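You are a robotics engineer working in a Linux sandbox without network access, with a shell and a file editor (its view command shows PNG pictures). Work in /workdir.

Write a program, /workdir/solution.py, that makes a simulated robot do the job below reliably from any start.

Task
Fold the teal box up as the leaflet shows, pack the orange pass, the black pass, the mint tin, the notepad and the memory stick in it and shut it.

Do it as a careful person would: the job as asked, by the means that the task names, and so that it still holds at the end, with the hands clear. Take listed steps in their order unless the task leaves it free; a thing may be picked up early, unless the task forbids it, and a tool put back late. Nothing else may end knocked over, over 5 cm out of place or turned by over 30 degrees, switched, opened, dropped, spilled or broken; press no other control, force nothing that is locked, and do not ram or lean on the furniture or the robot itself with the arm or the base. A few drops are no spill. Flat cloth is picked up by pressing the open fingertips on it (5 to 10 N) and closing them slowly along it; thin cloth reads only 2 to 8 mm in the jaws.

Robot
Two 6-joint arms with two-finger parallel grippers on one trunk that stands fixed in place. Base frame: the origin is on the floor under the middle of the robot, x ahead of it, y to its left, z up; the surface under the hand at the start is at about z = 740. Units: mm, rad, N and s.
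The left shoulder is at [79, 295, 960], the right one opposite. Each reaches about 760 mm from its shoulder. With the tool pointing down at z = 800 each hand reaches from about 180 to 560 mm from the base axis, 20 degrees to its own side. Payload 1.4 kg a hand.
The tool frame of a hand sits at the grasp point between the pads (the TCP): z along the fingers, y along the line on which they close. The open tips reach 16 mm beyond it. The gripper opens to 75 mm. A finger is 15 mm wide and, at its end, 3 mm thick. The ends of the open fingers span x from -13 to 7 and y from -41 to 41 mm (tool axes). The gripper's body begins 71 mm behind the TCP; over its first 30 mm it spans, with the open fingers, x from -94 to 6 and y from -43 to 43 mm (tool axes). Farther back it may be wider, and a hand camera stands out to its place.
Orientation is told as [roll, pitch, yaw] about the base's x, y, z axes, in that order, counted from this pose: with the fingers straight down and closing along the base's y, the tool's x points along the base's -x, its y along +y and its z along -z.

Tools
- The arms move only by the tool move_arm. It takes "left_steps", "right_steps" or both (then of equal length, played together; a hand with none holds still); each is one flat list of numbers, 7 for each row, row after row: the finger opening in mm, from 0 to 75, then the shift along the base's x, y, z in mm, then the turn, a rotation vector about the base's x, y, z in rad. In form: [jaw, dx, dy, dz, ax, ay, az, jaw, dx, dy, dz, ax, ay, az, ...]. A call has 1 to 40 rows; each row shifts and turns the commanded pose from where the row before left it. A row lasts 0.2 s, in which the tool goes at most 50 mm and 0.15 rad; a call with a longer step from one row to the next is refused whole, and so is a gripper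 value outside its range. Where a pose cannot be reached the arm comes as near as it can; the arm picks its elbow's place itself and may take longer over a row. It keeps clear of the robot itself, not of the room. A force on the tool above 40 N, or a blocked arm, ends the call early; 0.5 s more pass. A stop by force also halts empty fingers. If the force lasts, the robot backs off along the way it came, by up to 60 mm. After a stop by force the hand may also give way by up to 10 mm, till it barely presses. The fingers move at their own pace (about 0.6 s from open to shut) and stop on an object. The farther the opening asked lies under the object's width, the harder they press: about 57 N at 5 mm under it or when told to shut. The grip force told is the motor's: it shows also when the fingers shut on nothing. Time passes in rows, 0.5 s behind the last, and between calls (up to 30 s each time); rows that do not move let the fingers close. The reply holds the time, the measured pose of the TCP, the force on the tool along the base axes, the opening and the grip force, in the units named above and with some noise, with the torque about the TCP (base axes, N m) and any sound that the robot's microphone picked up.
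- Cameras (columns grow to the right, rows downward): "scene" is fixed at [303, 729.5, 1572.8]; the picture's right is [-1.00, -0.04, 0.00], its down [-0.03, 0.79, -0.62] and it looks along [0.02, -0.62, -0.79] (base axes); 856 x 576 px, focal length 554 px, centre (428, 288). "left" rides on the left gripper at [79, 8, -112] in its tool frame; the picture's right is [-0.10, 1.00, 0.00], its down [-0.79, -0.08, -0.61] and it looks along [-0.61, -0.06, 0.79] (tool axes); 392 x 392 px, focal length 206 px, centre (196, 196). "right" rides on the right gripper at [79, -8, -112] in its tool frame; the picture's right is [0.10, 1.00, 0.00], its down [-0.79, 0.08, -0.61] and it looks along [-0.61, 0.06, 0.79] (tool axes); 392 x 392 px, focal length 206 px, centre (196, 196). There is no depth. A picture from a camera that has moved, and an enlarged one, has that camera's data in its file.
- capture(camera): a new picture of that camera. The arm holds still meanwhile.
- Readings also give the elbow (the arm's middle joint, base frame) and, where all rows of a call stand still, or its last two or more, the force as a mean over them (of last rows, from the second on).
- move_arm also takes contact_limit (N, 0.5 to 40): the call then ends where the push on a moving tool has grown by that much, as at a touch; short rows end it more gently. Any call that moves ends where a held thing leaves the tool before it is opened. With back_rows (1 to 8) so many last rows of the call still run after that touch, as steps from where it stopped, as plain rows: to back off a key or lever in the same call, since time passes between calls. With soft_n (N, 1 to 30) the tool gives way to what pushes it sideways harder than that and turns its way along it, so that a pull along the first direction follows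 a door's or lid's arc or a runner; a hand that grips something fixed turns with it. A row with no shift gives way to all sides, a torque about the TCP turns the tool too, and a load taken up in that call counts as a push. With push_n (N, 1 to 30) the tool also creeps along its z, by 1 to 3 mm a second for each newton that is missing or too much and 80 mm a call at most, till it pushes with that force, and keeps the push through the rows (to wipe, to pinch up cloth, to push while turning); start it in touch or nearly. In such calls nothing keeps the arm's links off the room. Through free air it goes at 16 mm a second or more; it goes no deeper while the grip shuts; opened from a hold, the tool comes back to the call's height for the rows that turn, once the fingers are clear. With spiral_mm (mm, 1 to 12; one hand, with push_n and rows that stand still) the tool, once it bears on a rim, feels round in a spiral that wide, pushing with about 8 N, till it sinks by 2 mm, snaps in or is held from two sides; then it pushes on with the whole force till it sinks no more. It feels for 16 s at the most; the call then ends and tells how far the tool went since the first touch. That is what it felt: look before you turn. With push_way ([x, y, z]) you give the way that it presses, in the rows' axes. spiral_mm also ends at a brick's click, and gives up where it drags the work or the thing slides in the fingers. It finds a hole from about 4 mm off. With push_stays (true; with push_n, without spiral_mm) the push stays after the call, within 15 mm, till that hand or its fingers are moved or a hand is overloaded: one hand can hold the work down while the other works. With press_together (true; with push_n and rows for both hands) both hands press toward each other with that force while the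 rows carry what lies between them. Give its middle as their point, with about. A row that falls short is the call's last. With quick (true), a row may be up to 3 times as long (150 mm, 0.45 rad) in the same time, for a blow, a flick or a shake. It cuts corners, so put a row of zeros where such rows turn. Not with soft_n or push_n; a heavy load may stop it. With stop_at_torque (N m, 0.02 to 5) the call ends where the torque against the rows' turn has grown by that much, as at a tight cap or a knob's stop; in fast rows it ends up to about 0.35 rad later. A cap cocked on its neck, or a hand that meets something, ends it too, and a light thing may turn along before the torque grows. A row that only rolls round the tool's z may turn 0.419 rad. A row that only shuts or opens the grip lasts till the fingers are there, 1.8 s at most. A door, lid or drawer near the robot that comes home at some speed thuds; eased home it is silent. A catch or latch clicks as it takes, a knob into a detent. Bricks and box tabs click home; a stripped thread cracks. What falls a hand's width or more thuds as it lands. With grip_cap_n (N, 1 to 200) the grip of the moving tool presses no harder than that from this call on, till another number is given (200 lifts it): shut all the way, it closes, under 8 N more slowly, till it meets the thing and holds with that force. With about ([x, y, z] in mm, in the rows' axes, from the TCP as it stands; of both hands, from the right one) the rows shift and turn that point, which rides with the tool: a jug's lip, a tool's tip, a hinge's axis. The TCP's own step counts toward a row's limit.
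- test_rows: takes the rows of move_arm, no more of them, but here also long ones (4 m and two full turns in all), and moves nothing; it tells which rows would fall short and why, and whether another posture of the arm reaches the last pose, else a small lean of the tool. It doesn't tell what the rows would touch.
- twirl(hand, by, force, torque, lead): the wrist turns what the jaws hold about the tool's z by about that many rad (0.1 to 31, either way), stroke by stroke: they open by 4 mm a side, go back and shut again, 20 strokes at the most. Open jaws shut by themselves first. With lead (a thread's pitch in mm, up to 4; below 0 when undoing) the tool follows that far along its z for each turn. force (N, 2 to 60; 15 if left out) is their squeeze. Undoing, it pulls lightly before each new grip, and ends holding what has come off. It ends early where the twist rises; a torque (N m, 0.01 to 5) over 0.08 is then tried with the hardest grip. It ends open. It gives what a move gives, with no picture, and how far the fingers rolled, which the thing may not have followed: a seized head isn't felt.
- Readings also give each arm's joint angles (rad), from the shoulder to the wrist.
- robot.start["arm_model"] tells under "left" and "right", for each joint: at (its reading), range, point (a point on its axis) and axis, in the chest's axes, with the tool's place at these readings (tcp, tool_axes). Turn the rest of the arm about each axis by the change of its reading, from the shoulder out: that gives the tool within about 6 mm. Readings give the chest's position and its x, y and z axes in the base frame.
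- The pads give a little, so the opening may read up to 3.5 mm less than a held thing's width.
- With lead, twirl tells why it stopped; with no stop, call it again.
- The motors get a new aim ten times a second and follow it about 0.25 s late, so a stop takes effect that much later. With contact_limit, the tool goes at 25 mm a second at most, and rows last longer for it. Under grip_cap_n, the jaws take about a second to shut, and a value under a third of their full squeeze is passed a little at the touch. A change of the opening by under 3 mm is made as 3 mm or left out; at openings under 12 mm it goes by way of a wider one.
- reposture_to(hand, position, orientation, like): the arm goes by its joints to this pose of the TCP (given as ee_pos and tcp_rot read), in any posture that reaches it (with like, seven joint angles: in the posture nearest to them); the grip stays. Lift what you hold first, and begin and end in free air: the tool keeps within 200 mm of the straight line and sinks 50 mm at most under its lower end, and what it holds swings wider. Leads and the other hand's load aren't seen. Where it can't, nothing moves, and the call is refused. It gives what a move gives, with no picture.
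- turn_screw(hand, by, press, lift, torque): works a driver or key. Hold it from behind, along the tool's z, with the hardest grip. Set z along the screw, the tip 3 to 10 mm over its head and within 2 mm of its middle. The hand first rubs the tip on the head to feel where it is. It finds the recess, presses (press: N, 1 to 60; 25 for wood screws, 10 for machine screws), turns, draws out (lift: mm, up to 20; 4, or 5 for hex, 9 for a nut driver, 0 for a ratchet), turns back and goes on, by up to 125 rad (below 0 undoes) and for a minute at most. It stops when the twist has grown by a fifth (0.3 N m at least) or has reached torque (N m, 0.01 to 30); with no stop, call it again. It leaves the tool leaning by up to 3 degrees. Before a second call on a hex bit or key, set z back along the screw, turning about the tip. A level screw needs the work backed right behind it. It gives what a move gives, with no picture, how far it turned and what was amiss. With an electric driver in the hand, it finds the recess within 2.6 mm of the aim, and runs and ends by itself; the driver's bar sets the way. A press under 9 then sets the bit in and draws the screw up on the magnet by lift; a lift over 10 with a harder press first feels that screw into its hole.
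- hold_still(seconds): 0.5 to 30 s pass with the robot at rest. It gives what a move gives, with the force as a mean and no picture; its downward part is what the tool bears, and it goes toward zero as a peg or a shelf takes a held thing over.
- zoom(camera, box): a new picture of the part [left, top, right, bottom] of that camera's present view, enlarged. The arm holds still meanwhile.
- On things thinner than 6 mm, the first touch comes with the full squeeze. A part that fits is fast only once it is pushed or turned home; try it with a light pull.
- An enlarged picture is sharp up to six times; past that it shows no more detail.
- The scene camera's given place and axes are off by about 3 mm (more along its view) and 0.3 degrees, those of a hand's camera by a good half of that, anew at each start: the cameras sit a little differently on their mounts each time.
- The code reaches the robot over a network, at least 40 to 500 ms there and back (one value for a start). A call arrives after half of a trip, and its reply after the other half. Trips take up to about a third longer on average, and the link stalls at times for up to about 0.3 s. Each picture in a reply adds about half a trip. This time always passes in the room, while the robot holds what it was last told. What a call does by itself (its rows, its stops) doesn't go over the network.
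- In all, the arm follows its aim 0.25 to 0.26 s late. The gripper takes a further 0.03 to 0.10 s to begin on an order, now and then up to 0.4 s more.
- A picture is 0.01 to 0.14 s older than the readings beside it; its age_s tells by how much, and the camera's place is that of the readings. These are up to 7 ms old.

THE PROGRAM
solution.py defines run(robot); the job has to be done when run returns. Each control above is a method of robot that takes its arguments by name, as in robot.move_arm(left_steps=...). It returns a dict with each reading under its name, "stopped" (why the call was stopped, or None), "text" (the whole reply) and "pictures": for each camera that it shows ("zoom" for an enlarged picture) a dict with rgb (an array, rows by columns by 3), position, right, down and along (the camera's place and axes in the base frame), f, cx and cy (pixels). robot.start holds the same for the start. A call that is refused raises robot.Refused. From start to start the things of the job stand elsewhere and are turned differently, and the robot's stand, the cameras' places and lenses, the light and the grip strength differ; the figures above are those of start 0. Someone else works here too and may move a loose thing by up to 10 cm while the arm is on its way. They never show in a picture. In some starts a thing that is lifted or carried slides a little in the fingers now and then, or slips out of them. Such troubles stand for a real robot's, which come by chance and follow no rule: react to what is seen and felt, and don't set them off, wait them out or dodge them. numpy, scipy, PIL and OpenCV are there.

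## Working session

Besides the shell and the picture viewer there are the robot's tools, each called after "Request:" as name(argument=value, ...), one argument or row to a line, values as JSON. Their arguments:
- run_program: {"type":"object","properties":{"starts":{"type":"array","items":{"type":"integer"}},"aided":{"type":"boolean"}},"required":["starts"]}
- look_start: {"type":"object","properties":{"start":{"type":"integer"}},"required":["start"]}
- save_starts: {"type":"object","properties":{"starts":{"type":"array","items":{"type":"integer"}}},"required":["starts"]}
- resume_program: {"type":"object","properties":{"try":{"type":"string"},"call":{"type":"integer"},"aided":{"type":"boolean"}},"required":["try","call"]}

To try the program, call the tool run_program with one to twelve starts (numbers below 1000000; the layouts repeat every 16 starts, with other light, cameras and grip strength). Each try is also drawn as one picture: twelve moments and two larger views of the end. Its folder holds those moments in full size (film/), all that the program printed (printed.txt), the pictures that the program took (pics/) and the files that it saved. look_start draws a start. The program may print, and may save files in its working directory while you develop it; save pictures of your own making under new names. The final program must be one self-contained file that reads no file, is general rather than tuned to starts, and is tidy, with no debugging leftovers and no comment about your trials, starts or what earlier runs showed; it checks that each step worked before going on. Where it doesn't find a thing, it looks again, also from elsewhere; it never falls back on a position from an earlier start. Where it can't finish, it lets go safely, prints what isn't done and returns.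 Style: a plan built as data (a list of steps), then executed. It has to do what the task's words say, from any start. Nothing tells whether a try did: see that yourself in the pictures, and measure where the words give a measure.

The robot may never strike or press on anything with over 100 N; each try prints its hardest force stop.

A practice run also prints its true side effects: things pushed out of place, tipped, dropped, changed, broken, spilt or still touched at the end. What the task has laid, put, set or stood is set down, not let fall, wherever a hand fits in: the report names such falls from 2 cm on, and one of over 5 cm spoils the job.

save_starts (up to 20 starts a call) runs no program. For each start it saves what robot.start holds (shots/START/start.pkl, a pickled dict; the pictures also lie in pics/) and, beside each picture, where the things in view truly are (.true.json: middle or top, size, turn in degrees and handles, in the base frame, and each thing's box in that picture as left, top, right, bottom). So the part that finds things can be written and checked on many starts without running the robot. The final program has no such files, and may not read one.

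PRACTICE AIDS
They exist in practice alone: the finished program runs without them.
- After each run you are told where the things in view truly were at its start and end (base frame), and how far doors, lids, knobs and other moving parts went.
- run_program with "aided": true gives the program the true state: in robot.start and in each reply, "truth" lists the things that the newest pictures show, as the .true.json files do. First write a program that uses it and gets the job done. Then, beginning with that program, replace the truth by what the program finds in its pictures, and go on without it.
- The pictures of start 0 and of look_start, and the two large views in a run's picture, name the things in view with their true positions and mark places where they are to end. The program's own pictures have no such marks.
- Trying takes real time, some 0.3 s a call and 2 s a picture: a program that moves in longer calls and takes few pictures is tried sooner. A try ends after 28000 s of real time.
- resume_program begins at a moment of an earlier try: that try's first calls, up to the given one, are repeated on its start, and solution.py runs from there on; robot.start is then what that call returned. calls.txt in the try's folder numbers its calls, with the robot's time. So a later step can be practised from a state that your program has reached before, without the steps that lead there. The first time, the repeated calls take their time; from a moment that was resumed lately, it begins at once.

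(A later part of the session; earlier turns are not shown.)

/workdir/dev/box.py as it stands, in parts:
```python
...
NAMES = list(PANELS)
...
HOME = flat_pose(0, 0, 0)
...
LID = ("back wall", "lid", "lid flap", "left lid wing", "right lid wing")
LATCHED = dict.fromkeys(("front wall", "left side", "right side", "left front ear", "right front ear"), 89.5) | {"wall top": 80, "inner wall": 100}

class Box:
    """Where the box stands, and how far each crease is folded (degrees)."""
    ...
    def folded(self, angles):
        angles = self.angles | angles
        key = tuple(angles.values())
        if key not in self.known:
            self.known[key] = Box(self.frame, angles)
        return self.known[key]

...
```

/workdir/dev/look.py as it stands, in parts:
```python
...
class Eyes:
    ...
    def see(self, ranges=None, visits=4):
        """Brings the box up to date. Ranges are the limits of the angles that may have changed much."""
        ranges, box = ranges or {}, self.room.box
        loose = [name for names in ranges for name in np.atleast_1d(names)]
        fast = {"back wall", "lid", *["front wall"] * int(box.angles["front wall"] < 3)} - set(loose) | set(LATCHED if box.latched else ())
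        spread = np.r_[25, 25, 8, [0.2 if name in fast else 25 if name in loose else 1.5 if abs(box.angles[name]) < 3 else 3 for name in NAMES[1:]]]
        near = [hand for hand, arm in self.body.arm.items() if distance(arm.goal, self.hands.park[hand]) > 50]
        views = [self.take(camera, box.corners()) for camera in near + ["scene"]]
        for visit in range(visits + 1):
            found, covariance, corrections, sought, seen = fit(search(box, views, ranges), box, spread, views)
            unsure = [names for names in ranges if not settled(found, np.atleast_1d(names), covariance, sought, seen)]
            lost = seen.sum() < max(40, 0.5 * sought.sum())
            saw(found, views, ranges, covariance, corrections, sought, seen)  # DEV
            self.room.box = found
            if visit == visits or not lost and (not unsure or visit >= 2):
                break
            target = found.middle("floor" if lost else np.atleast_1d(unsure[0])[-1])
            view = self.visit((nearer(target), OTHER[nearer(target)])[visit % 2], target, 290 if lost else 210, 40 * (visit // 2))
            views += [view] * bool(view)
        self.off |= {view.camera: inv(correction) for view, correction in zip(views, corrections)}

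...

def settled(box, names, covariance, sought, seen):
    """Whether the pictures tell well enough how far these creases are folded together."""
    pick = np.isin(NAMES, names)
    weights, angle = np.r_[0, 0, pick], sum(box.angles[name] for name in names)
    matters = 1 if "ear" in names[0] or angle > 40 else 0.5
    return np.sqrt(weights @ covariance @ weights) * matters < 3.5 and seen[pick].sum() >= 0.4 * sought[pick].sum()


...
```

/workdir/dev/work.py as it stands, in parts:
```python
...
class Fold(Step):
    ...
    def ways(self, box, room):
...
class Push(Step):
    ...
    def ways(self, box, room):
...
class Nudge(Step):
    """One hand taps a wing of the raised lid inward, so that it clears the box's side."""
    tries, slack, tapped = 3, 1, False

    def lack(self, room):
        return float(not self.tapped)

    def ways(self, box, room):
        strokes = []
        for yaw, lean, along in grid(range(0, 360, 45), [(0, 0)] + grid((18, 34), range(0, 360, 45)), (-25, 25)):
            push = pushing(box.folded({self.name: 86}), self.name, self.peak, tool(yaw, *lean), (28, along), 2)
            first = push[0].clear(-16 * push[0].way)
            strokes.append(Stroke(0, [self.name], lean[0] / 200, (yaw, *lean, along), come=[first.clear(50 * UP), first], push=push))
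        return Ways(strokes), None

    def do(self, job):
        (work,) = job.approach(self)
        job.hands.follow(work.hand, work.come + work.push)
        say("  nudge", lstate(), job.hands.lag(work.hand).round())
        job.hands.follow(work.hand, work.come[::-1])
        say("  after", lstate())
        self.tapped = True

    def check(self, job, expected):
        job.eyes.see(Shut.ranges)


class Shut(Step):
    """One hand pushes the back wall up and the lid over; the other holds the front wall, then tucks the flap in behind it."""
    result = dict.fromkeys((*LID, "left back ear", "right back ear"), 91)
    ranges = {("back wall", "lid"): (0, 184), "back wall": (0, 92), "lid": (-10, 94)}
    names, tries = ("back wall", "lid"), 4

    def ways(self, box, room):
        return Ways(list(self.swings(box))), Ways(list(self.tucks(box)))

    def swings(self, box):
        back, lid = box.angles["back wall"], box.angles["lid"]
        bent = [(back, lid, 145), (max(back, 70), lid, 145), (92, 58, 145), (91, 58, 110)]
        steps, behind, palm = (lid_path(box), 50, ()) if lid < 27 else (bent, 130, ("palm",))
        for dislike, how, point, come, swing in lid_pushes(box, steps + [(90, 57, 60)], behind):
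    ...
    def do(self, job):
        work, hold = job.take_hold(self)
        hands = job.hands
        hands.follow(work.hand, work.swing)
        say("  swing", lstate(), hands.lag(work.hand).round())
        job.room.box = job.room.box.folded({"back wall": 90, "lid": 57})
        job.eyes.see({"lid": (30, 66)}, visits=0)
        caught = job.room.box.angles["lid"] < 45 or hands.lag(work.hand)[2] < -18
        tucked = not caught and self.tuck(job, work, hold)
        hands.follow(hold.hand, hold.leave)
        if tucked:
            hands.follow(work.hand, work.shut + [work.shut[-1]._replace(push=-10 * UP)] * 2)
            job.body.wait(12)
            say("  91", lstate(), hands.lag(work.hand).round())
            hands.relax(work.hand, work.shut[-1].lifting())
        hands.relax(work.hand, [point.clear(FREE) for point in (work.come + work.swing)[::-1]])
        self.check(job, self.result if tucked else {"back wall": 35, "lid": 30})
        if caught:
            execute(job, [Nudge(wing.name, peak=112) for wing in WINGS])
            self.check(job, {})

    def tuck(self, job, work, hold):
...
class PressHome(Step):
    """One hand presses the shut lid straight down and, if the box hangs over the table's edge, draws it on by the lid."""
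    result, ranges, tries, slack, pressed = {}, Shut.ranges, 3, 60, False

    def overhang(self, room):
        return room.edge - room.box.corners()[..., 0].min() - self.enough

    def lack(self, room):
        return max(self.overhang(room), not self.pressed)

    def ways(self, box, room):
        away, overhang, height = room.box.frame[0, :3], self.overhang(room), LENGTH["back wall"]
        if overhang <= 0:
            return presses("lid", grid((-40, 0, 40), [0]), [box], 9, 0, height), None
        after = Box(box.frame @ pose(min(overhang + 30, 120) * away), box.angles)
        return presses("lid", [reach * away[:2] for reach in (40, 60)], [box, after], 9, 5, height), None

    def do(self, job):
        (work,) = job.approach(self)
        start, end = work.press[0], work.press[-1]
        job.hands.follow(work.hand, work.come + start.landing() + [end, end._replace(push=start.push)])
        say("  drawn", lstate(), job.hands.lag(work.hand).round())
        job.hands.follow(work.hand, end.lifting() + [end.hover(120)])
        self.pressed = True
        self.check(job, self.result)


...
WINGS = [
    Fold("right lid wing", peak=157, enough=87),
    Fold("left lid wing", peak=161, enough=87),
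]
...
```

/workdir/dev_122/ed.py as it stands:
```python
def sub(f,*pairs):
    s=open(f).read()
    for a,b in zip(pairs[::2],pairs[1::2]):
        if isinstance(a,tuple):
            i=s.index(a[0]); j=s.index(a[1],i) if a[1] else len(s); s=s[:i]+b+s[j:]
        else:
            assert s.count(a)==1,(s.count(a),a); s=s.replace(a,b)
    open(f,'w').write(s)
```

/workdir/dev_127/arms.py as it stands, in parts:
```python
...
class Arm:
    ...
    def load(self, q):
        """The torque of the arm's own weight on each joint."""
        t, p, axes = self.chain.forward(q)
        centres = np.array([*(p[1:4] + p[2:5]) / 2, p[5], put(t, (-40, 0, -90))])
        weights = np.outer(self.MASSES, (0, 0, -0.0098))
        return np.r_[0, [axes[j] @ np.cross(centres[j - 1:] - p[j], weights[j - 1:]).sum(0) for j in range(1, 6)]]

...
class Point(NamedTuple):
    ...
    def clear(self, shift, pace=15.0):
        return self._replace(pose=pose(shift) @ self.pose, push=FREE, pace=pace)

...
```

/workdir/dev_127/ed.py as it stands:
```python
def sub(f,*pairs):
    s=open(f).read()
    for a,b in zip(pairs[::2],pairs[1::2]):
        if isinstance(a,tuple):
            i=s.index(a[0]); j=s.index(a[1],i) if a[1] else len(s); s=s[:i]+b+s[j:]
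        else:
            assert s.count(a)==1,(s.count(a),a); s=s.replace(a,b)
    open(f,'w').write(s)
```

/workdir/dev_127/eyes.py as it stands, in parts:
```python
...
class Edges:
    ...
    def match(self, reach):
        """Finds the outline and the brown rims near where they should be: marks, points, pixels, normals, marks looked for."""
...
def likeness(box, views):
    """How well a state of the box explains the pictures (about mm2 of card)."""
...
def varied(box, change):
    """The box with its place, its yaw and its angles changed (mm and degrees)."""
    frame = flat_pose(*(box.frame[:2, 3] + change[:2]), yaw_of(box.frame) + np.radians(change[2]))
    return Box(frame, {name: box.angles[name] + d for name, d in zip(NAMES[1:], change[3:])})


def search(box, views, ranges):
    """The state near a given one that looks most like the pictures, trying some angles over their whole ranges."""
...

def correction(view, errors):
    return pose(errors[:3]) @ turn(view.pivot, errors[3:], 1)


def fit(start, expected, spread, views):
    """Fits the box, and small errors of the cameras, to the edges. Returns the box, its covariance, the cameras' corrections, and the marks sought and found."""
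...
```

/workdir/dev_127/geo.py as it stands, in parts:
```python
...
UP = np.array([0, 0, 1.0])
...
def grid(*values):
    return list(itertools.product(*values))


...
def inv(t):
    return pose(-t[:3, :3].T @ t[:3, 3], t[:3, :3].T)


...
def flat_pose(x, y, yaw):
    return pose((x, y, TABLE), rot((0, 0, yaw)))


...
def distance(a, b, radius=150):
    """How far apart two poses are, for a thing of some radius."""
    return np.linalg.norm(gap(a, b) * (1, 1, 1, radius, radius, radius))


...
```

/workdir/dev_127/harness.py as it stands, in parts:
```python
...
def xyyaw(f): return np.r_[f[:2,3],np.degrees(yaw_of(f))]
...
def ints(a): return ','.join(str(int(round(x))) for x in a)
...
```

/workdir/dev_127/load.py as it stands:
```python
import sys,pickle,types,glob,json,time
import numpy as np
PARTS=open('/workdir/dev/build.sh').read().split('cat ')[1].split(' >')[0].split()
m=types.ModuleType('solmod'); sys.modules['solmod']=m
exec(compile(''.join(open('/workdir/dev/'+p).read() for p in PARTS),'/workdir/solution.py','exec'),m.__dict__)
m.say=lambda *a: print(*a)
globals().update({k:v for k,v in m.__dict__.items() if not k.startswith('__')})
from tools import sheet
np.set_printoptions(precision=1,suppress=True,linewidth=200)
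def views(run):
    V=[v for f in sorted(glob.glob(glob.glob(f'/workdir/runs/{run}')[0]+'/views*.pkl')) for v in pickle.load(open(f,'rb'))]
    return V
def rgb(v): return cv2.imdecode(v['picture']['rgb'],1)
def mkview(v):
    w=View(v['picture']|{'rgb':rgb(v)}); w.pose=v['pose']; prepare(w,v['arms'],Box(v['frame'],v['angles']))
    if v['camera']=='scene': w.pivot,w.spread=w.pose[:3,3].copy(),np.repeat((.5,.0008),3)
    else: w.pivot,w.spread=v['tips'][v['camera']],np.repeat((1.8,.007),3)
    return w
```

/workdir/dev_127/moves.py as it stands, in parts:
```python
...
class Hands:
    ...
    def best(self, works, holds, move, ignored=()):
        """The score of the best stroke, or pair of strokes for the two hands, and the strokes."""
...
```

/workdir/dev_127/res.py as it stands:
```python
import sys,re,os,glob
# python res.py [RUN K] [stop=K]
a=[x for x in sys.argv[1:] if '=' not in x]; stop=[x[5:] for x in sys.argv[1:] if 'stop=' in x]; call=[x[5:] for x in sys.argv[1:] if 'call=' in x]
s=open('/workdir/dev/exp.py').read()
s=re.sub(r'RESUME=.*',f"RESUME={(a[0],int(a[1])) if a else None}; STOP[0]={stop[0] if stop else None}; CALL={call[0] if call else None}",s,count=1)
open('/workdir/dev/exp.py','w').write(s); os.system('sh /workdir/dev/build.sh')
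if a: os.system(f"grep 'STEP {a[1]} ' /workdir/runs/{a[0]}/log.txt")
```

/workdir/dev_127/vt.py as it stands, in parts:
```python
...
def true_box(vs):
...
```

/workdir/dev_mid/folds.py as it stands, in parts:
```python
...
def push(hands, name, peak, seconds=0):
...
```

```bash
cd /workdir/dev; PYTHONPATH=. python3 - <<'E'
from ed import sub
sub('work.py','''        self.tapped = True

    def check(self, job, expected):
        job.eyes.see(Shut.ranges)
''','''        self.tapped = True
        self.check(job, {})
''',
'''    tries, slack, tapped = 3, 1, False
''','''    ranges, tries, slack, tapped = LID_RANGES, 3, 1, False
''',
'''    ranges = {("back wall", "lid"): (0, 184), "back wall": (0, 92), "lid": (-10, 94)}
    names, tries = ("back wall", "lid"), 4
''','''    names, ranges, tries = ("back wall", "lid"), LID_RANGES, 5
''','{}, Shut.ranges, 3','{}, LID_RANGES, 3',
'''            first = push[0].clear(-16 * push[0].way)
''','''            far, first = (push[0].clear(-back * push[0].way) for back in (36, 16))
''','come=[first.clear(50 * UP), first]','come=[far.clear(40 * UP), first]',
'''for wing in WINGS])
            self.check(job, {})
''','''for wing in WINGS])
''')
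sub('box.py','''LATCHED = ''','''LID_RANGES = {("back wall", "lid"): (0, 184), "back wall": (0, 92), "lid": (-10, 94)}
LATCHED = ''')
sub('eyes.py','''def correction(view, errors):
''','''def search_afar(box, views, ranges):
    """The states that look most like the pictures if the box has been pushed away."""
    seeds = [varied(box, np.r_[x, y, yaw, np.zeros(14)]) for x, y, yaw in grid(range(-150, 151, 30), range(-150, 151, 30), (-20, 0, 20))]
    return [search(seed, views, ranges) for seed in sorted(seeds, key=lambda seed: likeness(seed, views))[-6:]]


def correction(view, errors):
''')
sub('look.py','''        loose = [name for names in ranges for name in np.atleast_1d(names)]
        fast = {"back wall", "lid", *["front wall"] * int(box.angles["front wall"] < 3)} - set(loose) | set(LATCHED if box.latched else ())
        spread = np.r_[25, 25, 8, [0.2 if name in fast else 25 if name in loose else 1.5 if abs(box.angles[name]) < 3 else 3 for name in NAMES[1:]]]
''','',
'''            found, covariance, corrections, sought, seen = fit(search(box, views, ranges), box, spread, views)
''','''            found, covariance, corrections, sought, seen = make_out(box, views, ranges)
''',
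'''            lost = seen.sum() < max(40, 0.5 * sought.sum())
''','''            lost = poor(sought, seen)
''',
'''def settled(box, names''','''def make_out(box, views, ranges):
    """The fit near the expected state of the box or, where that is poor, a much better one farther off."""
    near = fit(search(box, views, ranges), box, leeway(box, ranges), views)
    if not poor(*near[3:]):
        return near
    ranges = ranges | (LID_RANGES if box.angles["back wall"] > 6 else {})
    fits = [fit(state, state, leeway(box, ranges), views) for state in search_afar(box, views, ranges)]
    far = max(fits, key=lambda found: found[4].sum())
    return far if far[4].sum() > 1.4 * near[4].sum() and not poor(*far[3:]) else near


def leeway(box, ranges):
    """How far the box's place, its yaw and its angles may be from those expected."""
    loose = [name for names in ranges for name in np.atleast_1d(names)]
    fast = {"back wall", "lid", *["front wall"] * int(box.angles["front wall"] < 3)} - set(loose) | set(LATCHED if box.latched else ())
    return np.r_[25, 25, 8, [0.2 if name in fast else 25 if name in loose else 1.5 if abs(box.angles[name]) < 3 else 3 for name in NAMES[1:]]]


def poor(sought, seen):
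    return seen.sum() < max(40, 0.5 * sought.sum())


def settled(box, names''')
E
cat > t.py <<'E'
from load import *
import re
cnt=0;tot=0
for f in ['/workdir/runs/135_start436/log.txt']+sorted(glob.glob('/workdir/runs/1[012][0-9]_*/log.txt')):
    run=f.split('/')[3]; V=None
    for l in open(f):
        m=re.match(r'\[(\d+)\]  see (\w*s) (\d+)/(\d+) (\S+) (\S+)',l)
        tot+=bool(m)
        if m and int(m[3])<max(40,.5*int(m[4])):
            V=V or views(run); n=int(m[1]); vs=[v for v in V if v['n']<=n][-len(m[2]):]
            box=Box(vs[0]['frame'],vs[0]['angles']); W=[mkview(v) for v in vs]; t=time.time()
            r=make_out(box,W,{}); tb,ang=true_box([t for v in vs for t in v['truth']],box)
            print(run,n,m[2],f'{m[3]}/{m[4]}',m[5],m[6],'->',f'{r[4].sum()}/{r[3].sum()}',ints(xyyaw(r[0].frame)),ints([r[0].angles[k] for k in LID[:2]]),'true',ints(xyyaw(tb.frame)),ints([tb.angles[k] for k in LID[:2]]),round(time.time()-t,1))
print(tot)
E
python3 t.py
```

```text
135_start436 914 ls 131/388 459,-36,-13 e20,65,-1 -> 132/381 459,-36,-13 48,16 true 438,-97,-12 30,17 3.0
135_start436 929 ls 93/344 455,-46,-12 e16,55,0 -> 91/342 455,-46,-12 48,16 true 438,-97,-12 30,17 3.0
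135_start436 944 ls 97/343 456,-48,-12 e17,54,0 -> 269/402 438,-100,-12 30,17 true 438,-97,-12 30,17 3.2
135_start436 981 lrs 236/588 552,-47,-19 e2,0,0 -> 239/597 553,-47,-19 35,22 true 550,-44,-20 38,19 4.2
135_start436 1000 ls 15/302 547,-116,-33 e53,119,-18 -> 14/369 550,-126,-38 35,22 true 493,-232,-15 30,18 3.0
101_start82 575 ls 52/247 434,-15,5 e-8,90,-1 -> 183/292 442,-104,6 0,0 true 448,-107,6 0,0 1.1
101_start82 676 ls 114/249 353,-69,-8 e1,-1,0 -> 107/250 354,-69,-8 13,-3 true 359,-71,-8 11,-3 2.9
101_start82 686 ls 123/263 354,-69,-8 e1,0,0 -> 125/263 353,-69,-8 13,-3 true 359,-71,-8 11,-3 2.7
101_start82 740 lrs 88/191 355,-68,-8 e2,1,0 -> 138/249 356,-65,-8 98,50 true 359,-71,-8 90,58 3.7
101_start90 636 ls 104/209 352,99,170 e5,-1,0 -> 103/209 353,99,170 11,-3 true 352,99,169 11,-3 2.7
101_start94 829 rs 94/220 361,-52,-14 e1,0,0 -> 111/233 361,-52,-14 14,-3 true 359,-51,-15 13,-3 2.7
105_start301 675 lrs 198/427 371,-65,1 e1,4,0 -> 361/450 371,-71,1 8,42 true 368,-77,1 13,37 3.7
105_start301 693 lrs 199/411 371,-59,1 e1,11,0 -> 362/445 371,-71,1 8,42 true 368,-77,1 13,37 4.0
105_start301 709 lrs 203/419 371,-65,1 e1,5,0 -> 358/443 371,-71,1 8,42 true 368,-77,1 13,37 3.8
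105_start301 727 lrs 200/474 370,-36,1 e1,33,0 -> 370/446 371,-71,1 8,42 true 368,-77,1 13,37 3.8
105_start302 809 rs 92/187 345,-9,-21 e0,1,0 -> 94/187 345,-9,-22 36,1 true 352,-5,-21 37,1 0.1
105_start302 816 ls 151/305 346,-11,-21 e1,-2,0 -> 149/305 346,-12,-21 36,1 true 352,-5,-21 37,0 2.8
105_start303 644 ls 119/270 369,-66,2 e1,0,0 -> 116/269 369,-66,2 39,1 true 369,-65,2 39,0 2.9
105_start303 705 lrs 313/658 369,-64,2 e1,1,0 -> 313/660 369,-64,2 39,1 true 369,-64,2 39,0 4.0
105_start303 715 lrs 323/662 369,-65,2 e1,0,0 -> 310/656 369,-65,2 39,1 true 369,-64,2 39,0 4.0
105_start303 721 lrs 326/672 369,-65,2 e1,0,0 -> 324/673 369,-65,2 39,1 true 369,-64,2 39,0 3.9
105_start306 363 ls 120/255 365,-111,13 e4,1,1 -> 122/255 365,-111,13 0,0 true 354,-118,12 0,0 0.9
105_start306 382 ls 122/254 364,-113,14 e4,1,1 -> 127/254 364,-113,14 0,0 true 353,-120,13 0,0 0.1
105_start306 389 ls 123/254 365,-113,14 e5,1,1 -> 119/253 365,-113,14 0,0 true 353,-120,13 0,0 1.0
105_start306 410 ls 124/256 364,-114,14 e5,1,1 -> 124/254 364,-114,14 0,0 true 352,-121,14 0,0 1.1
105_start306 417 ls 117/252 364,-114,14 e5,1,1 -> 112/252 363,-114,14 0,0 true 352,-121,14 0,0 1.0
105_start306 424 ls 120/252 364,-114,14 e5,1,1 -> 121/252 364,-114,14 0,0 true 352,-121,14 0,0 1.0
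105_start306 431 ls 118/259 363,-114,14 e5,1,1 -> 121/256 364,-114,14 0,0 true 352,-121,14 0,0 1.0
105_start307 297 lrs 163/357 349,-96,11 e3,1,1 -> 153/358 348,-96,11 0,0 true 353,-95,10 0,0 1.4
105_start307 639 ls 139/296 362,-62,-1 e1,3,0 -> 196/297 362,-65,-1 40,-2 true 368,-65,-1 38,0 0.1
105_start308 710 lrs 182/382 397,-42,-23 e0,0,0 -> 141/365 400,-41,-23 42,0 true 398,-39,-22 42,0 3.6
105_start308 813 rs 97/211 398,-43,-23 e0,0,0 -> 98/211 398,-42,-23 33,4 true 398,-41,-22 36,0 2.5
108_start318 141 ls 134/277 347,92,-17 e0,1,0 -> 135/277 347,92,-17 0,0 true 333,64,-17 0,0 1.3
108_start318 146 ls 136/275 347,92,-17 e0,0,0 -> 138/277 347,92,-17 0,0 true 333,64,-17 0,0 1.5
108_start318 151 ls 133/277 347,92,-17 e0,0,0 -> 135/277 347,92,-17 0,0 true 333,64,-17 0,0 1.4
108_start318 167 ls 113/262 343,93,-17 e0,0,0 -> 110/264 342,93,-17 0,0 true 329,65,-17 0,0 1.2
108_start318 400 rs 153/313 353,19,8 e0,2,0 -> 146/312 354,19,8 0,0 true 339,-11,8 0,0 1.3
108_start318 426 lrs 163/332 356,15,8 e0,0,0 -> 156/330 356,15,8 0,0 true 342,-13,8 0,0 1.5
108_start318 699 lrs 184/377 357,-26,-14 e0,0,0 -> 157/379 358,-25,-14 42,0 true 343,-53,-14 42,0 3.5
108_start318 727 rs 108/241 358,-26,-14 e0,1,0 -> 108/241 358,-26,-14 37,0 true 343,-55,-14 37,0 2.5
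108_start318 780 ls 108/249 358,-25,-14 e0,1,0 -> 110/249 358,-25,-14 37,0 true 343,-55,-14 37,0 2.7
108_start318 798 rs 99/234 358,-25,-14 e0,1,0 -> 101/235 358,-25,-14 37,0 true 343,-55,-14 37,0 2.8
108_start318 805 rs 113/232 358,-25,-14 e0,1,0 -> 113/231 358,-25,-14 37,0 true 343,-55,-14 37,0 2.6
108_start318 812 ls 102/228 359,-25,-14 e1,2,0 -> 70/228 362,-21,-14 37,0 true 343,-55,-14 37,0 2.8
108_start318 820 ls 88/260 358,-25,-14 e1,2,-1 -> 89/261 358,-25,-15 37,0 true 343,-55,-14 37,0 2.6
108_start318 830 lrs 208/503 359,-25,-14 e1,1,0 -> 197/501 359,-25,-14 37,0 true 343,-54,-14 38,0 3.5
108_start318 840 lrs 193/507 359,-26,-14 e1,1,0 -> 197/510 359,-25,-14 37,0 true 343,-54,-14 38,0 3.5
108_start318 853 lrs 204/507 358,-26,-14 e1,1,0 -> 206/507 358,-26,-14 37,0 true 343,-54,-14 38,0 3.5
108_start324 811 rs 122/279 399,-28,-7 e5,0,0 -> 122/279 399,-28,-7 39,0 true 394,-33,-7 37,0 2.6
108_start324 825 rs 109/240 398,-23,-7 e5,6,0 -> 109/241 398,-23,-7 39,0 true 394,-33,-7 37,0 2.9
108_start324 841 ls 131/311 393,-28,-7 e-1,1,0 -> 125/314 393,-28,-7 39,0 true 394,-33,-7 37,0 2.9
108_start324 882 rs 105/253 395,-27,-8 e2,1,-1 -> 103/252 395,-27,-8 39,0 true 394,-33,-7 37,0 2.7
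108_start324 898 ls 116/288 398,-28,-7 e4,1,0 -> 113/287 398,-28,-7 38,0 true 394,-33,-7 37,0 3.0
108_start324 906 ls 133/293 398,-29,-7 e4,0,0 -> 134/287 398,-29,-7 38,0 true 394,-33,-7 37,0 2.7
108_start326 838 lrs 175/398 404,-15,-19 e1,2,0 -> 237/398 404,-16,-19 39,-3 true 407,-12,-19 37,0 0.1
108_start326 844 lrs 185/387 405,-16,-19 e1,1,0 -> 180/400 404,-16,-19 39,-3 true 407,-12,-19 37,0 3.8
108_start326 850 lrs 189/392 405,-16,-19 e2,1,0 -> 195/394 405,-16,-19 39,-3 true 407,-12,-19 37,0 3.8
108_start330 638 rs 86/182 359,98,178 e6,5,-1 -> 89/198 358,99,177 40,-1 true 358,92,178 39,-1 2.9
108_start330 685 ls 105/230 360,93,178 e7,0,0 -> 159/256 360,93,178 -7,50 true 358,92,178 40,-1 2.7
108_start330 710 ls 75/164 354,97,179 e1,4,1 -> 75/164 354,97,179 40,-1 true 358,92,178 39,0 2.7
108_start330 761 ls 74/153 354,95,179 e1,1,1 -> 77/156 354,95,179 41,0 true 358,92,178 39,0 2.7
108_start334 626 lrs 167/362 410,-9,-12 e1,1,-1 -> 155/361 411,-8,-12 42,0 true 401,-22,-11 42,0 3.5
108_start334 707 ls 120/250 410,-10,-11 e1,1,0 -> 117/251 410,-10,-11 37,1 true 400,-24,-11 37,1 2.6
111_start342 788 lrs 180/380 397,-9,-22 e1,1,0 -> 132/382 400,-8,-23 42,0 true 395,-8,-22 42,0 3.6
111_start342 860 ls 78/286 408,-1,-21 e12,9,0 -> 158/281 398,-9,-22 32,4 true 395,-9,-22 36,-1 2.9
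111_start342 891 rs 116/236 401,-8,-22 e1,2,0 -> 124/238 401,-8,-22 39,-3 true 398,-8,-22 36,-3 0.1
111_start358 170 ls 64/213 435,57,16 e24,4,2 -> 66/217 433,56,16 0,0 true 405,51,14 0,0 1.1
112_start377 457 ls 107/241 351,-40,10 e4,1,1 -> 109/242 351,-40,10 0,0 true 342,-38,9 0,0 1.1
112_start377 464 ls 111/240 351,-40,10 e4,1,1 -> 111/238 351,-40,10 0,0 true 342,-38,9 0,0 1.0
112_start377 471 ls 117/240 350,-40,10 e3,1,1 -> 117/241 350,-40,10 0,0 true 342,-38,9 0,0 1.1
112_start377 478 ls 118/242 351,-40,10 e3,1,1 -> 122/243 351,-40,10 0,0 true 342,-38,9 0,0 0.1
112_start377 489 ls 128/258 351,-40,10 e3,1,1 -> 128/257 351,-40,10 0,0 true 342,-38,9 0,0 1.0
113_start370 489 ls 119/246 484,-150,12 e5,1,0 -> 118/247 484,-150,12 0,0 true 481,-147,12 0,0 1.1
113_start370 517 lrs 158/323 370,-75,2 e4,-1,0 -> 158/320 370,-75,2 0,0 true 367,-71,2 -1,0 1.4
113_start398 514 ls 117/238 332,32,0 e4,0,1 -> 125/238 332,32,0 0,0 true 327,33,-1 0,0 0.1
129_start414 472 ls 153/318 340,34,-3 e0,-1,0 -> 154/318 341,34,-3 0,0 true 337,18,-4 0,0 1.3
129_start414 504 ls 154/310 332,33,-2 e-1,0,0 -> 154/310 332,32,-2 0,0 true 330,16,-2 0,0 1.0
129_start436 665 ls 118/293 498,-15,-1 e1,1,-1 -> 131/289 498,-16,-1 -1,0 true 496,-13,-1 0,0 1.3
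129_start436 676 ls 128/258 496,-16,-1 e-1,1,0 -> 106/278 497,-16,-2 0,0 true 496,-13,-1 0,0 1.3
129_start436 694 lrs 125/272 424,-6,0 e1,0,0 -> 153/289 425,-6,0 0,0 true 422,-3,0 1,0 0.1
129_start436 820 ls 119/267 426,-8,1 e5,1,0 -> 117/267 426,-8,1 40,0 true 421,-5,1 39,0 3.1
129_start436 842 lrs 244/535 427,-7,1 e5,1,0 -> 245/535 427,-7,1 39,0 true 421,-5,1 39,0 4.0
129_start436 848 lrs 242/544 427,-7,1 e5,1,0 -> 241/544 427,-7,1 39,0 true 421,-5,1 39,0 4.0
5562
```

```bash
cd /workdir/dev; PYTHONPATH=. python3 - <<'E'
from ed import sub
sub('look.py','''    ranges = ranges | (LID_RANGES if box.angles["back wall"] > 6 else {})
''','''    back = box.angles["back wall"]
    ranges = ({"back wall": (back - 18, back + 12)} if 25 < back < 70 else {}) | ranges
''')
s=open('t.py').read()
s=s.replace("            print(run,n","            if distance(r[0].frame,flat_pose(*[float(x) for x in m[5].split(',')[:2]],0),0)>6 or abs(r[0].angles['back wall']-box.angles['back wall'])>2 or run[:3]=='135': print(run,n")
open('t.py','w').write(s)
E
python3 t.py; python res.py 129_start436 37 call=878
```

```text
135_start436 914 ls 131/388 459,-36,-13 e20,65,-1 -> 132/381 459,-36,-13 48,16 true 438,-97,-12 30,17 1.4
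135_start436 929 ls 93/344 455,-46,-12 e16,55,0 -> 91/342 455,-46,-12 48,16 true 438,-97,-12 30,17 1.5
135_start436 944 ls 97/343 456,-48,-12 e17,54,0 -> 97/342 456,-48,-12 48,16 true 438,-97,-12 30,17 1.5
135_start436 981 lrs 236/588 552,-47,-19 e2,0,0 -> 239/597 553,-47,-19 35,22 true 550,-44,-20 38,19 2.3
135_start436 1000 ls 15/302 547,-116,-33 e53,119,-18 -> 14/369 550,-126,-38 35,22 true 493,-232,-15 30,18 1.5
101_start82 575 ls 52/247 434,-15,5 e-8,90,-1 -> 183/292 442,-104,6 0,0 true 448,-107,6 0,0 1.1
105_start301 675 lrs 198/427 371,-65,1 e1,4,0 -> 180/488 370,-51,1 42,0 true 368,-77,1 13,37 1.8
105_start301 693 lrs 199/411 371,-59,1 e1,11,0 -> 283/484 371,-71,2 43,0 true 368,-77,1 13,37 1.8
105_start308 710 lrs 182/382 397,-42,-23 e0,0,0 -> 201/398 397,-42,-23 38,0 true 398,-39,-22 42,0 1.5
111_start342 860 ls 78/286 408,-1,-21 e12,9,0 -> 156/278 398,-9,-22 32,-3 true 395,-9,-22 36,-1 1.4
5562
[837] STEP 37 Shut lid t 1782 cpu 72
```

Request:
resume_program(
  try="128_start436",
  call=878,
  aided=true,
)

```text
start 436: the program ran to its end; ended at 2165 s after 155 calls; force stops 0; side effects: none; picture: runs/136_start436/film.png
truly, at the start (base frame, mm): teal box middle [522.0, -85.0, 741.0], turned 32.0 degrees; orange pass middle [418.0, -334.0, 748.0], turned 51.0 degrees; teal box inside top [521.0, -84.0, 743.0], turned 32.0 degrees; black pass middle [631.0, -383.0, 748.0], turned 0.0 degrees; mint tin middle [536.0, 287.0, 749.0], turned -44.0 degrees; notepad middle [651.0, 494.0, 749.0], turned -43.0 degrees; memory stick middle [446.0, 491.0, 749.0], turned 15.0 degrees; teal box left back ear middle [347.0, -55.0, 741.0], turned to 0.0 degrees (shut 90.0, open 0.0); teal box left side middle [408.0, -155.0, 741.0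], turned to 0.0 degrees (shut 90.0, open 0.0); teal box left lid wing middle [294.0, 51.0, 741.0], turned to 0.0 degrees (shut 90.0, open 0.0); teal box left front ear middle [470.0, -255.0, 741.0], turned to -0.0 degrees (shut 90.0, open 0.0); teal box back wall middle [460.0, 16.0, 741.0], turned to -0.0 degrees (shut 90.0, open 0.0); teal box lid middle [401.0, 112.0, 741.0], turned to -0.0 degrees (shut 90.0, open 0.0); teal box front wall middle [584.0, -186.0, 741.0], turned to -0.0 degrees (shut 90.0, open 0.0); teal box wall top middle [599.0, -211.0, 741.0], turned to -0.0 degrees (shut 90.0, open 0.0); teal box inner wall middle [615.0, -236.0, 741.0], turned to -0.0 degrees (shut 90.0, open 0.0)
truly, at the end (base frame, mm): teal box middle [518.0, -42.0, 741.0], turned -25.0 degrees; teal box inside top [519.0, -40.0, 743.0], turned -25.0 degrees; green lanyard head middle [450.0, -739.0, 795.0], turned -90.0 degrees; pass sleeve middle [350.0, -811.0, 784.0], turned -90.0 degrees
truly, parts that move: teal box left back ear turns from 90 (shut) to 0 (open) degrees: 0 at the start, 0 to 97.7 on the way, 91.9 at the end; teal box left side turns from 90 (shut) to 0 (open) degrees: 0 at the start, 0 to 90.5 on the way, 90.5 at the end; teal box left lid wing turns from 90 (shut) to 0 (open) degrees: 0 at the start, 0 to 94.3 on the way, 94.3 at the end; teal box left front ear turns from 90 (shut) to 0 (open) degrees: -0 at the start, -0 to -0 on the way, -0 at the end; teal box back wall turns from 90 (shut) to 0 (open) degrees: -0 at the start, -0 to 90.7 on the way, 88 at the end; teal box lid turns from 90 (shut) to 0 (open) degrees: -0 at the start, -0 to 94.2 on the way, 94.2 at the end; teal box front wall turns from 90 (shut) to 0 (open) degrees: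 -0 at the start, -0 to 90.2 on the way, 89.5 at the end; teal box wall top turns from 90 (shut) to 0 (open) degrees: -0 at the start, -0 to 92.4 on the way, 92.3 at the end
```

```bash
cd /workdir/runs; d=$(ls -d 13*_start436 | tail -1); echo $d; cut -c1-150 $d/log.txt
```

```text
136_start436
[888] GRAFT {'Ls': 90.5, 'Rs': 91.4, 'Rb': 98.9, 'F': 89.5, 'T': 92.4, 'I': 86.8, 'Lid': 18.2, 'Lw': 91.0, 'Fl': 78.8}
[888] STEP 37 Shut lid t 1872 cpu 1
[888]  settle [0.75] l(-90, 32, -18, 0) r(90, 0, 0) 
[893]  see lrs 248/375 435,-8,-20 e-1,1,0 l0,1,1 r-2,-1,0
[896]   swing [434.0, -5.0] t0 pz[466.0, 80.0, 794.0] Lid40 Lw91 Rw87 Fl79 T92 [ -6. -13. -29.]
[899]  see lrs 146/191 435,-8,-20 e2,6,0 l1,5,1 r-1,-3,-4 Lid41~0(40)
[904]  see lrs 354/491 435,-28,-24 e0,3,0 l0,1,3 r-2,-1,1 B63~0 B48~1 Lid16~1(19)
[904] STEP 38 Nudge right lid wing t 1900 cpu 2
[904]  settle [-1.0] 
[904] TROUBLE the arms have no room
[913]  see lrs 377/539 435,-28,-24 e0,3,0 l0,1,3 r-2,-3,2 B63~0 B48~1 Lid15~1(19)
[913]  settle [-1.0] 
[913] TROUBLE the arms have no room
[922]  see lrs 359/532 437,-29,-24 e3,2,0 l0,1,3 r-1,-2,1 B63~0 B49~1 Lid14~1(19)
[922]  settle [-1.0] 
[922] TROUBLE the arms have no room
[928] STEP 39 Nudge left lid wing t 1926 cpu 4
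[928]  settle [1.0] l(270, 18, 0, 25) 
[933]  see ls 270/340 433,-28,-24 e-1,3,0 l0,-1,0 B49~0(44)
[934]   nudge [440.0, -30.0] t0 B44 Lid19 Lw94 Rw85 Fl79 T92 [-9.  2. -5.]
[935]   after [440.0, -30.0] t0 B44 Lid19 Lw94 Rw85 Fl79 T92
[937]  see ls 238/361 441,-31,-27 e0,2,0 l-2,1,0 B64~0(63) B46~1(44) Lid18~1(19)
[939]  see lsl 414/578 442,-32,-27 e0,2,0 l-2,2,1 l-2,1,2 B64~0(63) B43~1(44) Lid21~1(19)
[942]  see lslr 490/660 442,-32,-27 e1,2,0 l-1,2,1 l-1,1,2 r-4,-1,4 B64~0(63) B43~1(44) Lid22~1(19)
[943]  settle [0.24] l(-90, 32, -18, 40) r(90, 0, 0) 
[948]  see lrs 316/444 446,-35,-27 e4,-1,0 l2,4,1 r-1,-2,1 Rw92~1(85)
[951]   swing [440.0, -30.0] t0 pz[481.0, 51.0, 794.0] Lid40 Lw94 Fl79 T92 [ -6. -13. -33.]
[954]  see lrs 157/239 442,-34,-27 e3,4,-1 l1,5,2 r-2,-2,-5 Lid42~0(40)
[959]  see lrs 345/549 440,-58,-26 e3,1,0 l1,0,3 r-1,-1,1 B64~0 B47~1 Lid17~1(20)
[959] STEP 38 Nudge right lid wing t 1993 cpu 8
[962]  see lrs 356/554 438,-58,-26 e1,2,0 l0,0,3 r-1,-1,0 B64~0 B47~0 Lid18~1(20)
[962]  settle [0.18] r(315, 34, 45, -25) 
[966]  see rs 125/229 441,-60,-26 e4,-1,0 r3,-2,0
[967]   nudge [422.0, -52.0] t0 B43 Lid19 Lw94 Rw95 Fl79 T92 [ 12. -14.   4.]
[968]   after [422.0, -52.0] t0 B43 Lid19 Lw94 Rw91 Fl79 T92
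[970]  see rs 125/209 427,-57,-20 e4,-1,0 r3,-1,0 B63~1(62) B46~5(43) Lid16~6(19) Rw85~3(91)
[973]  see rsl 270/380 427,-57,-20 e4,-1,0 r3,0,0 l2,0,2 B63~0(62) B41~1(43) Lid23~2(19)
[976]  see rslr 330/471 427,-57,-20 e4,-1,0 r3,0,0 l2,0,1 r-2,-1,2 B64~0(62) B40~1(43) Lid24~1(19)
[976] STEP 39 Nudge left lid wing t 2030 cpu 13
[978]  see rs 130/213 424,-55,-20 e1,1,0 r-3,0,2 B64~0(62) B37~2(43) Lid27~3(19)
[981]  see rsl 285/414 424,-55,-20 e1,1,0 r-4,0,2 l0,2,1 B64~0(62) B40~1(43) Lid23~1(19)
[981]  settle [1.0] l(270, 18, 0, 25) 
[984]  see ls 231/339 424,-55,-20 e1,1,0 l-1,2,0
[985]   nudge [430.0, -54.0] t0 B44 Lid19 Lw94 Rw91 Fl79 T92 [-8.  1. -4.]
[986]   after [430.0, -54.0] t0 B44 Lid19 Lw94 Rw91 Fl79 T92
[988]  see ls 220/369 432,-57,-23 e1,1,0 l-2,1,1 B64~0(63) B43~1(44) Lid21~1(19)
[990]  see lsl 373/550 432,-57,-23 e1,1,0 l-1,1,1 l-1,1,2 B64~0(63) B43~1(44) Lid21~1(19)
[993]  see lslr 440/643 433,-57,-23 e2,1,0 l-1,1,1 l0,1,2 r-3,0,3 B64~0(63) B42~1(44) Lid22~1(19)
[994]  settle [0.74] l(-90, 32, -18, 40) r(90, 0, 0) 
[999]  see lrs 310/451 433,-58,-24 e2,0,0 l1,4,2 r-1,-3,1
[1002]   swing [430.0, -54.0] t0 pz[466.0, 29.0, 794.0] Lid58 Lw94 Rw91 Fl79 T92 [ 2.  4. -3.]
[1005]  see lrs 145/207 431,-57,-23 e2,6,1 l0,4,0 r-1,-3,-5 Lid60~0(58)
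[1008]   tuck [430.0, -54.0] t0 B91 Lid65 Lw94 Fl79 T92 [2. 3. 1.] [-0.  0.  0.]
[1009]   tuck [432.0, -47.0] t0 pz[468.0, 40.0, 794.0] Lid73 Lw94 Rw91 Fl96 T92 [1. 2. 4.] [-2. -3. -5.]
[1010]   tuck [433.0, -45.0] t0 B87 Lid78 Lw94 Fl94 T92 [1. 0. 4.] [-0. -4. -2.]
[1011]   tuck [433.0, -44.0] t0 B87 Lid81 Lw94 Fl93 T92 [1. 0. 4.] [ 0. -4. -2.]
[1012]   tuck [433.0, -44.0] t0 B88 Lid84 Lw94 Fl93 T92 [1. 0. 3.] [-0. -4. -3.]
[1015]   91 [433.0, -44.0] t0 B88 Lid94 Lw94 Fl86 T92 [-1.  2.  4.]
[1020]  see lrs 320/397 434,-47,-22 e0,3,0 l1,2,0 r-2,-2,0 B180~1 B90~0 Lid90~1(94)
[1022]  see lrsl 421/516 434,-47,-22 e0,2,0 l1,2,0 r-1,-3,0 l-1,1,1 B180~0(182) B90~0(88) Lid90~1(94)
[1025]  see lrslr 476/582 434,-47,-22 e0,2,0 l1,2,0 r-1,-3,0 l-1,1,1 r-1,0,1 B180~0(182) B90~0(88) Lid90~1(94)
[1025] STEP 38 PressHome lid t 2146 cpu 20
[1025]  settle [0.96] r(np.float64(37.16131630834316), np.float64(14.79988412898117), 135, 18, 45) 
[1028]  see rs 100/123 433,-47,-21 e-1,1,0 r1,1,3
[1029]   drawn [518.0, -42.0] t0 B88 Lid94 Rw91 Fl86 T92 [-6. -3. -3.]
[1032]  see rs 135/164 523,-46,-25 e4,-1,0 r5,-2,5 B180~0(182) B87~1(88) Lid93~1(94) Fl91~3(86)
[1032] STEP 39 Shut lid t 2159 cpu 20
[1033] END cpu 20 clock 2164.6
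```

```bash
cd /workdir/dev; PYTHONPATH=. python3 - <<'E'
from ed import sub
sub('look.py','''    back = box.angles["back wall"]
    ranges = ({"back wall": (back - 18, back + 12)} if 25 < back < 70 else {}) | ranges
    fits = [fit(state, state, leeway(box, ranges), views) for state in search_afar(box, views, ranges)]
''','''    back = box.angles["back wall"]
    drops, loose = ((0, 8, 16), ["back wall"]) if 25 < back < 70 else ((0,), [])
    states = [state for drop in drops for state in search_afar(box.folded({"back wall": back - drop}), views, ranges)]
    fits = [fit(state, state, leeway(box, [*ranges, *loose]), views) for state in states]
''')
sub('eyes.py','[-6:]]','[-3:]]')
sub('work.py','grid((18, 34), range(0, 360, 45)), (-25, 25))','grid((18, 34, 50), range(0, 360, 30)), (-25, 25))')
E
python3 t.py; cat > t2.py <<'E'
from load import *
for f,k in (('136_start436',38),('111_start342',37),('111_start346',37)):
  n,(job,plan,W)=pickle.load(open(f'/workdir/runs/{f}/ck_{k}.pkl','rb')); y0=np.pi*(f=='111_start346')
  for x,y,yaw in ((435,-28,-24),(460,-28,-24),(450,30,-15),(450,-60,5),(340,-60,0),(340,40,10)):
    job.room.box=Box(flat_pose(x,y,y0+np.radians(yaw)),job.room.box.angles|{'back wall':48,'lid':16}); out=[]
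    t=time.time()
    for w in WINGS:
        s,st=job.hands.best(*Nudge(w.name,peak=112).ways(Box(HOME,job.room.box.angles),job.room),job.room.box.frame@inv(HOME))
        out+=[round(s,2),*[x.hand[0]+str(x.how) for x in st]]
    print(f,x,y,yaw,*out,round(time.time()-t,1))
E
python3 t2.py
```

```text
135_start436 914 ls 131/388 459,-36,-13 e20,65,-1 -> 253/345 437,-100,-12 32,16 true 438,-97,-12 30,17 2.5
135_start436 929 ls 93/344 455,-46,-12 e16,55,0 -> 297/414 444,-101,-12 31,16 true 438,-97,-12 30,17 2.5
135_start436 944 ls 97/343 456,-48,-12 e17,54,0 -> 296/396 444,-102,-12 31,16 true 438,-97,-12 30,17 2.3
135_start436 981 lrs 236/588 552,-47,-19 e2,0,0 -> 239/597 553,-47,-19 35,22 true 550,-44,-20 38,19 3.2
135_start436 1000 ls 15/302 547,-116,-33 e53,119,-18 -> 14/369 550,-126,-38 35,22 true 493,-232,-15 30,18 2.6
101_start82 575 ls 52/247 434,-15,5 e-8,90,-1 -> 183/292 442,-104,6 0,0 true 448,-107,6 0,0 0.8
105_start301 675 lrs 198/427 371,-65,1 e1,4,0 -> 180/488 370,-51,1 42,0 true 368,-77,1 13,37 3.0
105_start301 693 lrs 199/411 371,-59,1 e1,11,0 -> 201/472 371,-39,1 42,0 true 368,-77,1 13,37 3.0
105_start301 709 lrs 203/419 371,-65,1 e1,5,0 -> 173/478 371,-51,1 42,0 true 368,-77,1 13,37 3.0
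105_start308 710 lrs 182/382 397,-42,-23 e0,0,0 -> 201/399 397,-42,-23 38,0 true 398,-39,-22 42,0 2.8
111_start342 860 ls 78/286 408,-1,-21 e12,9,0 -> 155/278 398,-9,-22 32,-3 true 395,-9,-22 36,-1 2.4
5562
136_start436 435 -28 -24 0.77 r(0, 50, 60, -25) 0.93 l(270, 18, 0, 25) 0.4
136_start436 460 -28 -24 0.77 r(315, 50, 60, -25) 0.93 l(270, 18, 0, 25) 0.4
136_start436 450 30 -15 0.77 l(270, 50, 30, 25) 0.93 l(270, 18, 0, 25) 0.4
136_start436 450 -60 5 0.73 l(225, 50, 30, -25) 1.0 l(225, 0, 0, 25) 0.4
136_start436 340 -60 0 0.85 l(270, 34, 30, 25) 0.93 l(225, 18, 0, -25) 0.4
136_start436 340 40 10 0.93 l(270, 18, 30, -25) 0.82 r(135, 34, 90, -25) 0.4
111_start342 435 -28 -24 0.84 r(315, 50, 60, -25) 1.0 l(270, 18, 0, -25) 0.4
111_start342 460 -28 -24 0.76 r(315, 50, 60, -25) 1.0 l(270, 18, 0, -25) 0.4
111_start342 450 30 -15 0.84 l(270, 50, 30, 25) 1.0 l(270, 18, 0, -25) 0.4
111_start342 450 -60 5 0.84 l(225, 50, 30, -25) 1.0 l(225, 18, 0, -25) 0.4
111_start342 340 -60 0 0.92 l(270, 34, 30, 25) 1.0 l(225, 18, 0, -25) 0.4
111_start342 340 40 10 1.0 l(270, 18, 30, 25) 0.89 r(135, 34, 90, -25) 0.4
111_start346 435 -28 -24 1.0 l(225, 18, 120, 25) 0.92 r(270, 34, 150, -25) 0.4
111_start346 460 -28 -24 1.0 l(225, 18, 120, 25) 0.84 r(270, 50, 150, -25) 0.4
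111_start346 450 30 -15 1.0 l(225, 18, 120, 25) 0.84 r(315, 50, 150, 25) 0.4
111_start346 450 -60 5 1.0 r(225, 18, 120, 25) 0.84 r(270, 50, 150, -25) 0.4
111_start346 340 -60 0 1.0 r(270, 18, 150, 25) 1.0 r(270, 18, 120, 25) 0.4
111_start346 340 40 10 1.0 l(0, 18, 120, 25) 0.92 l(225, 34, 120, 25) 0.4
```

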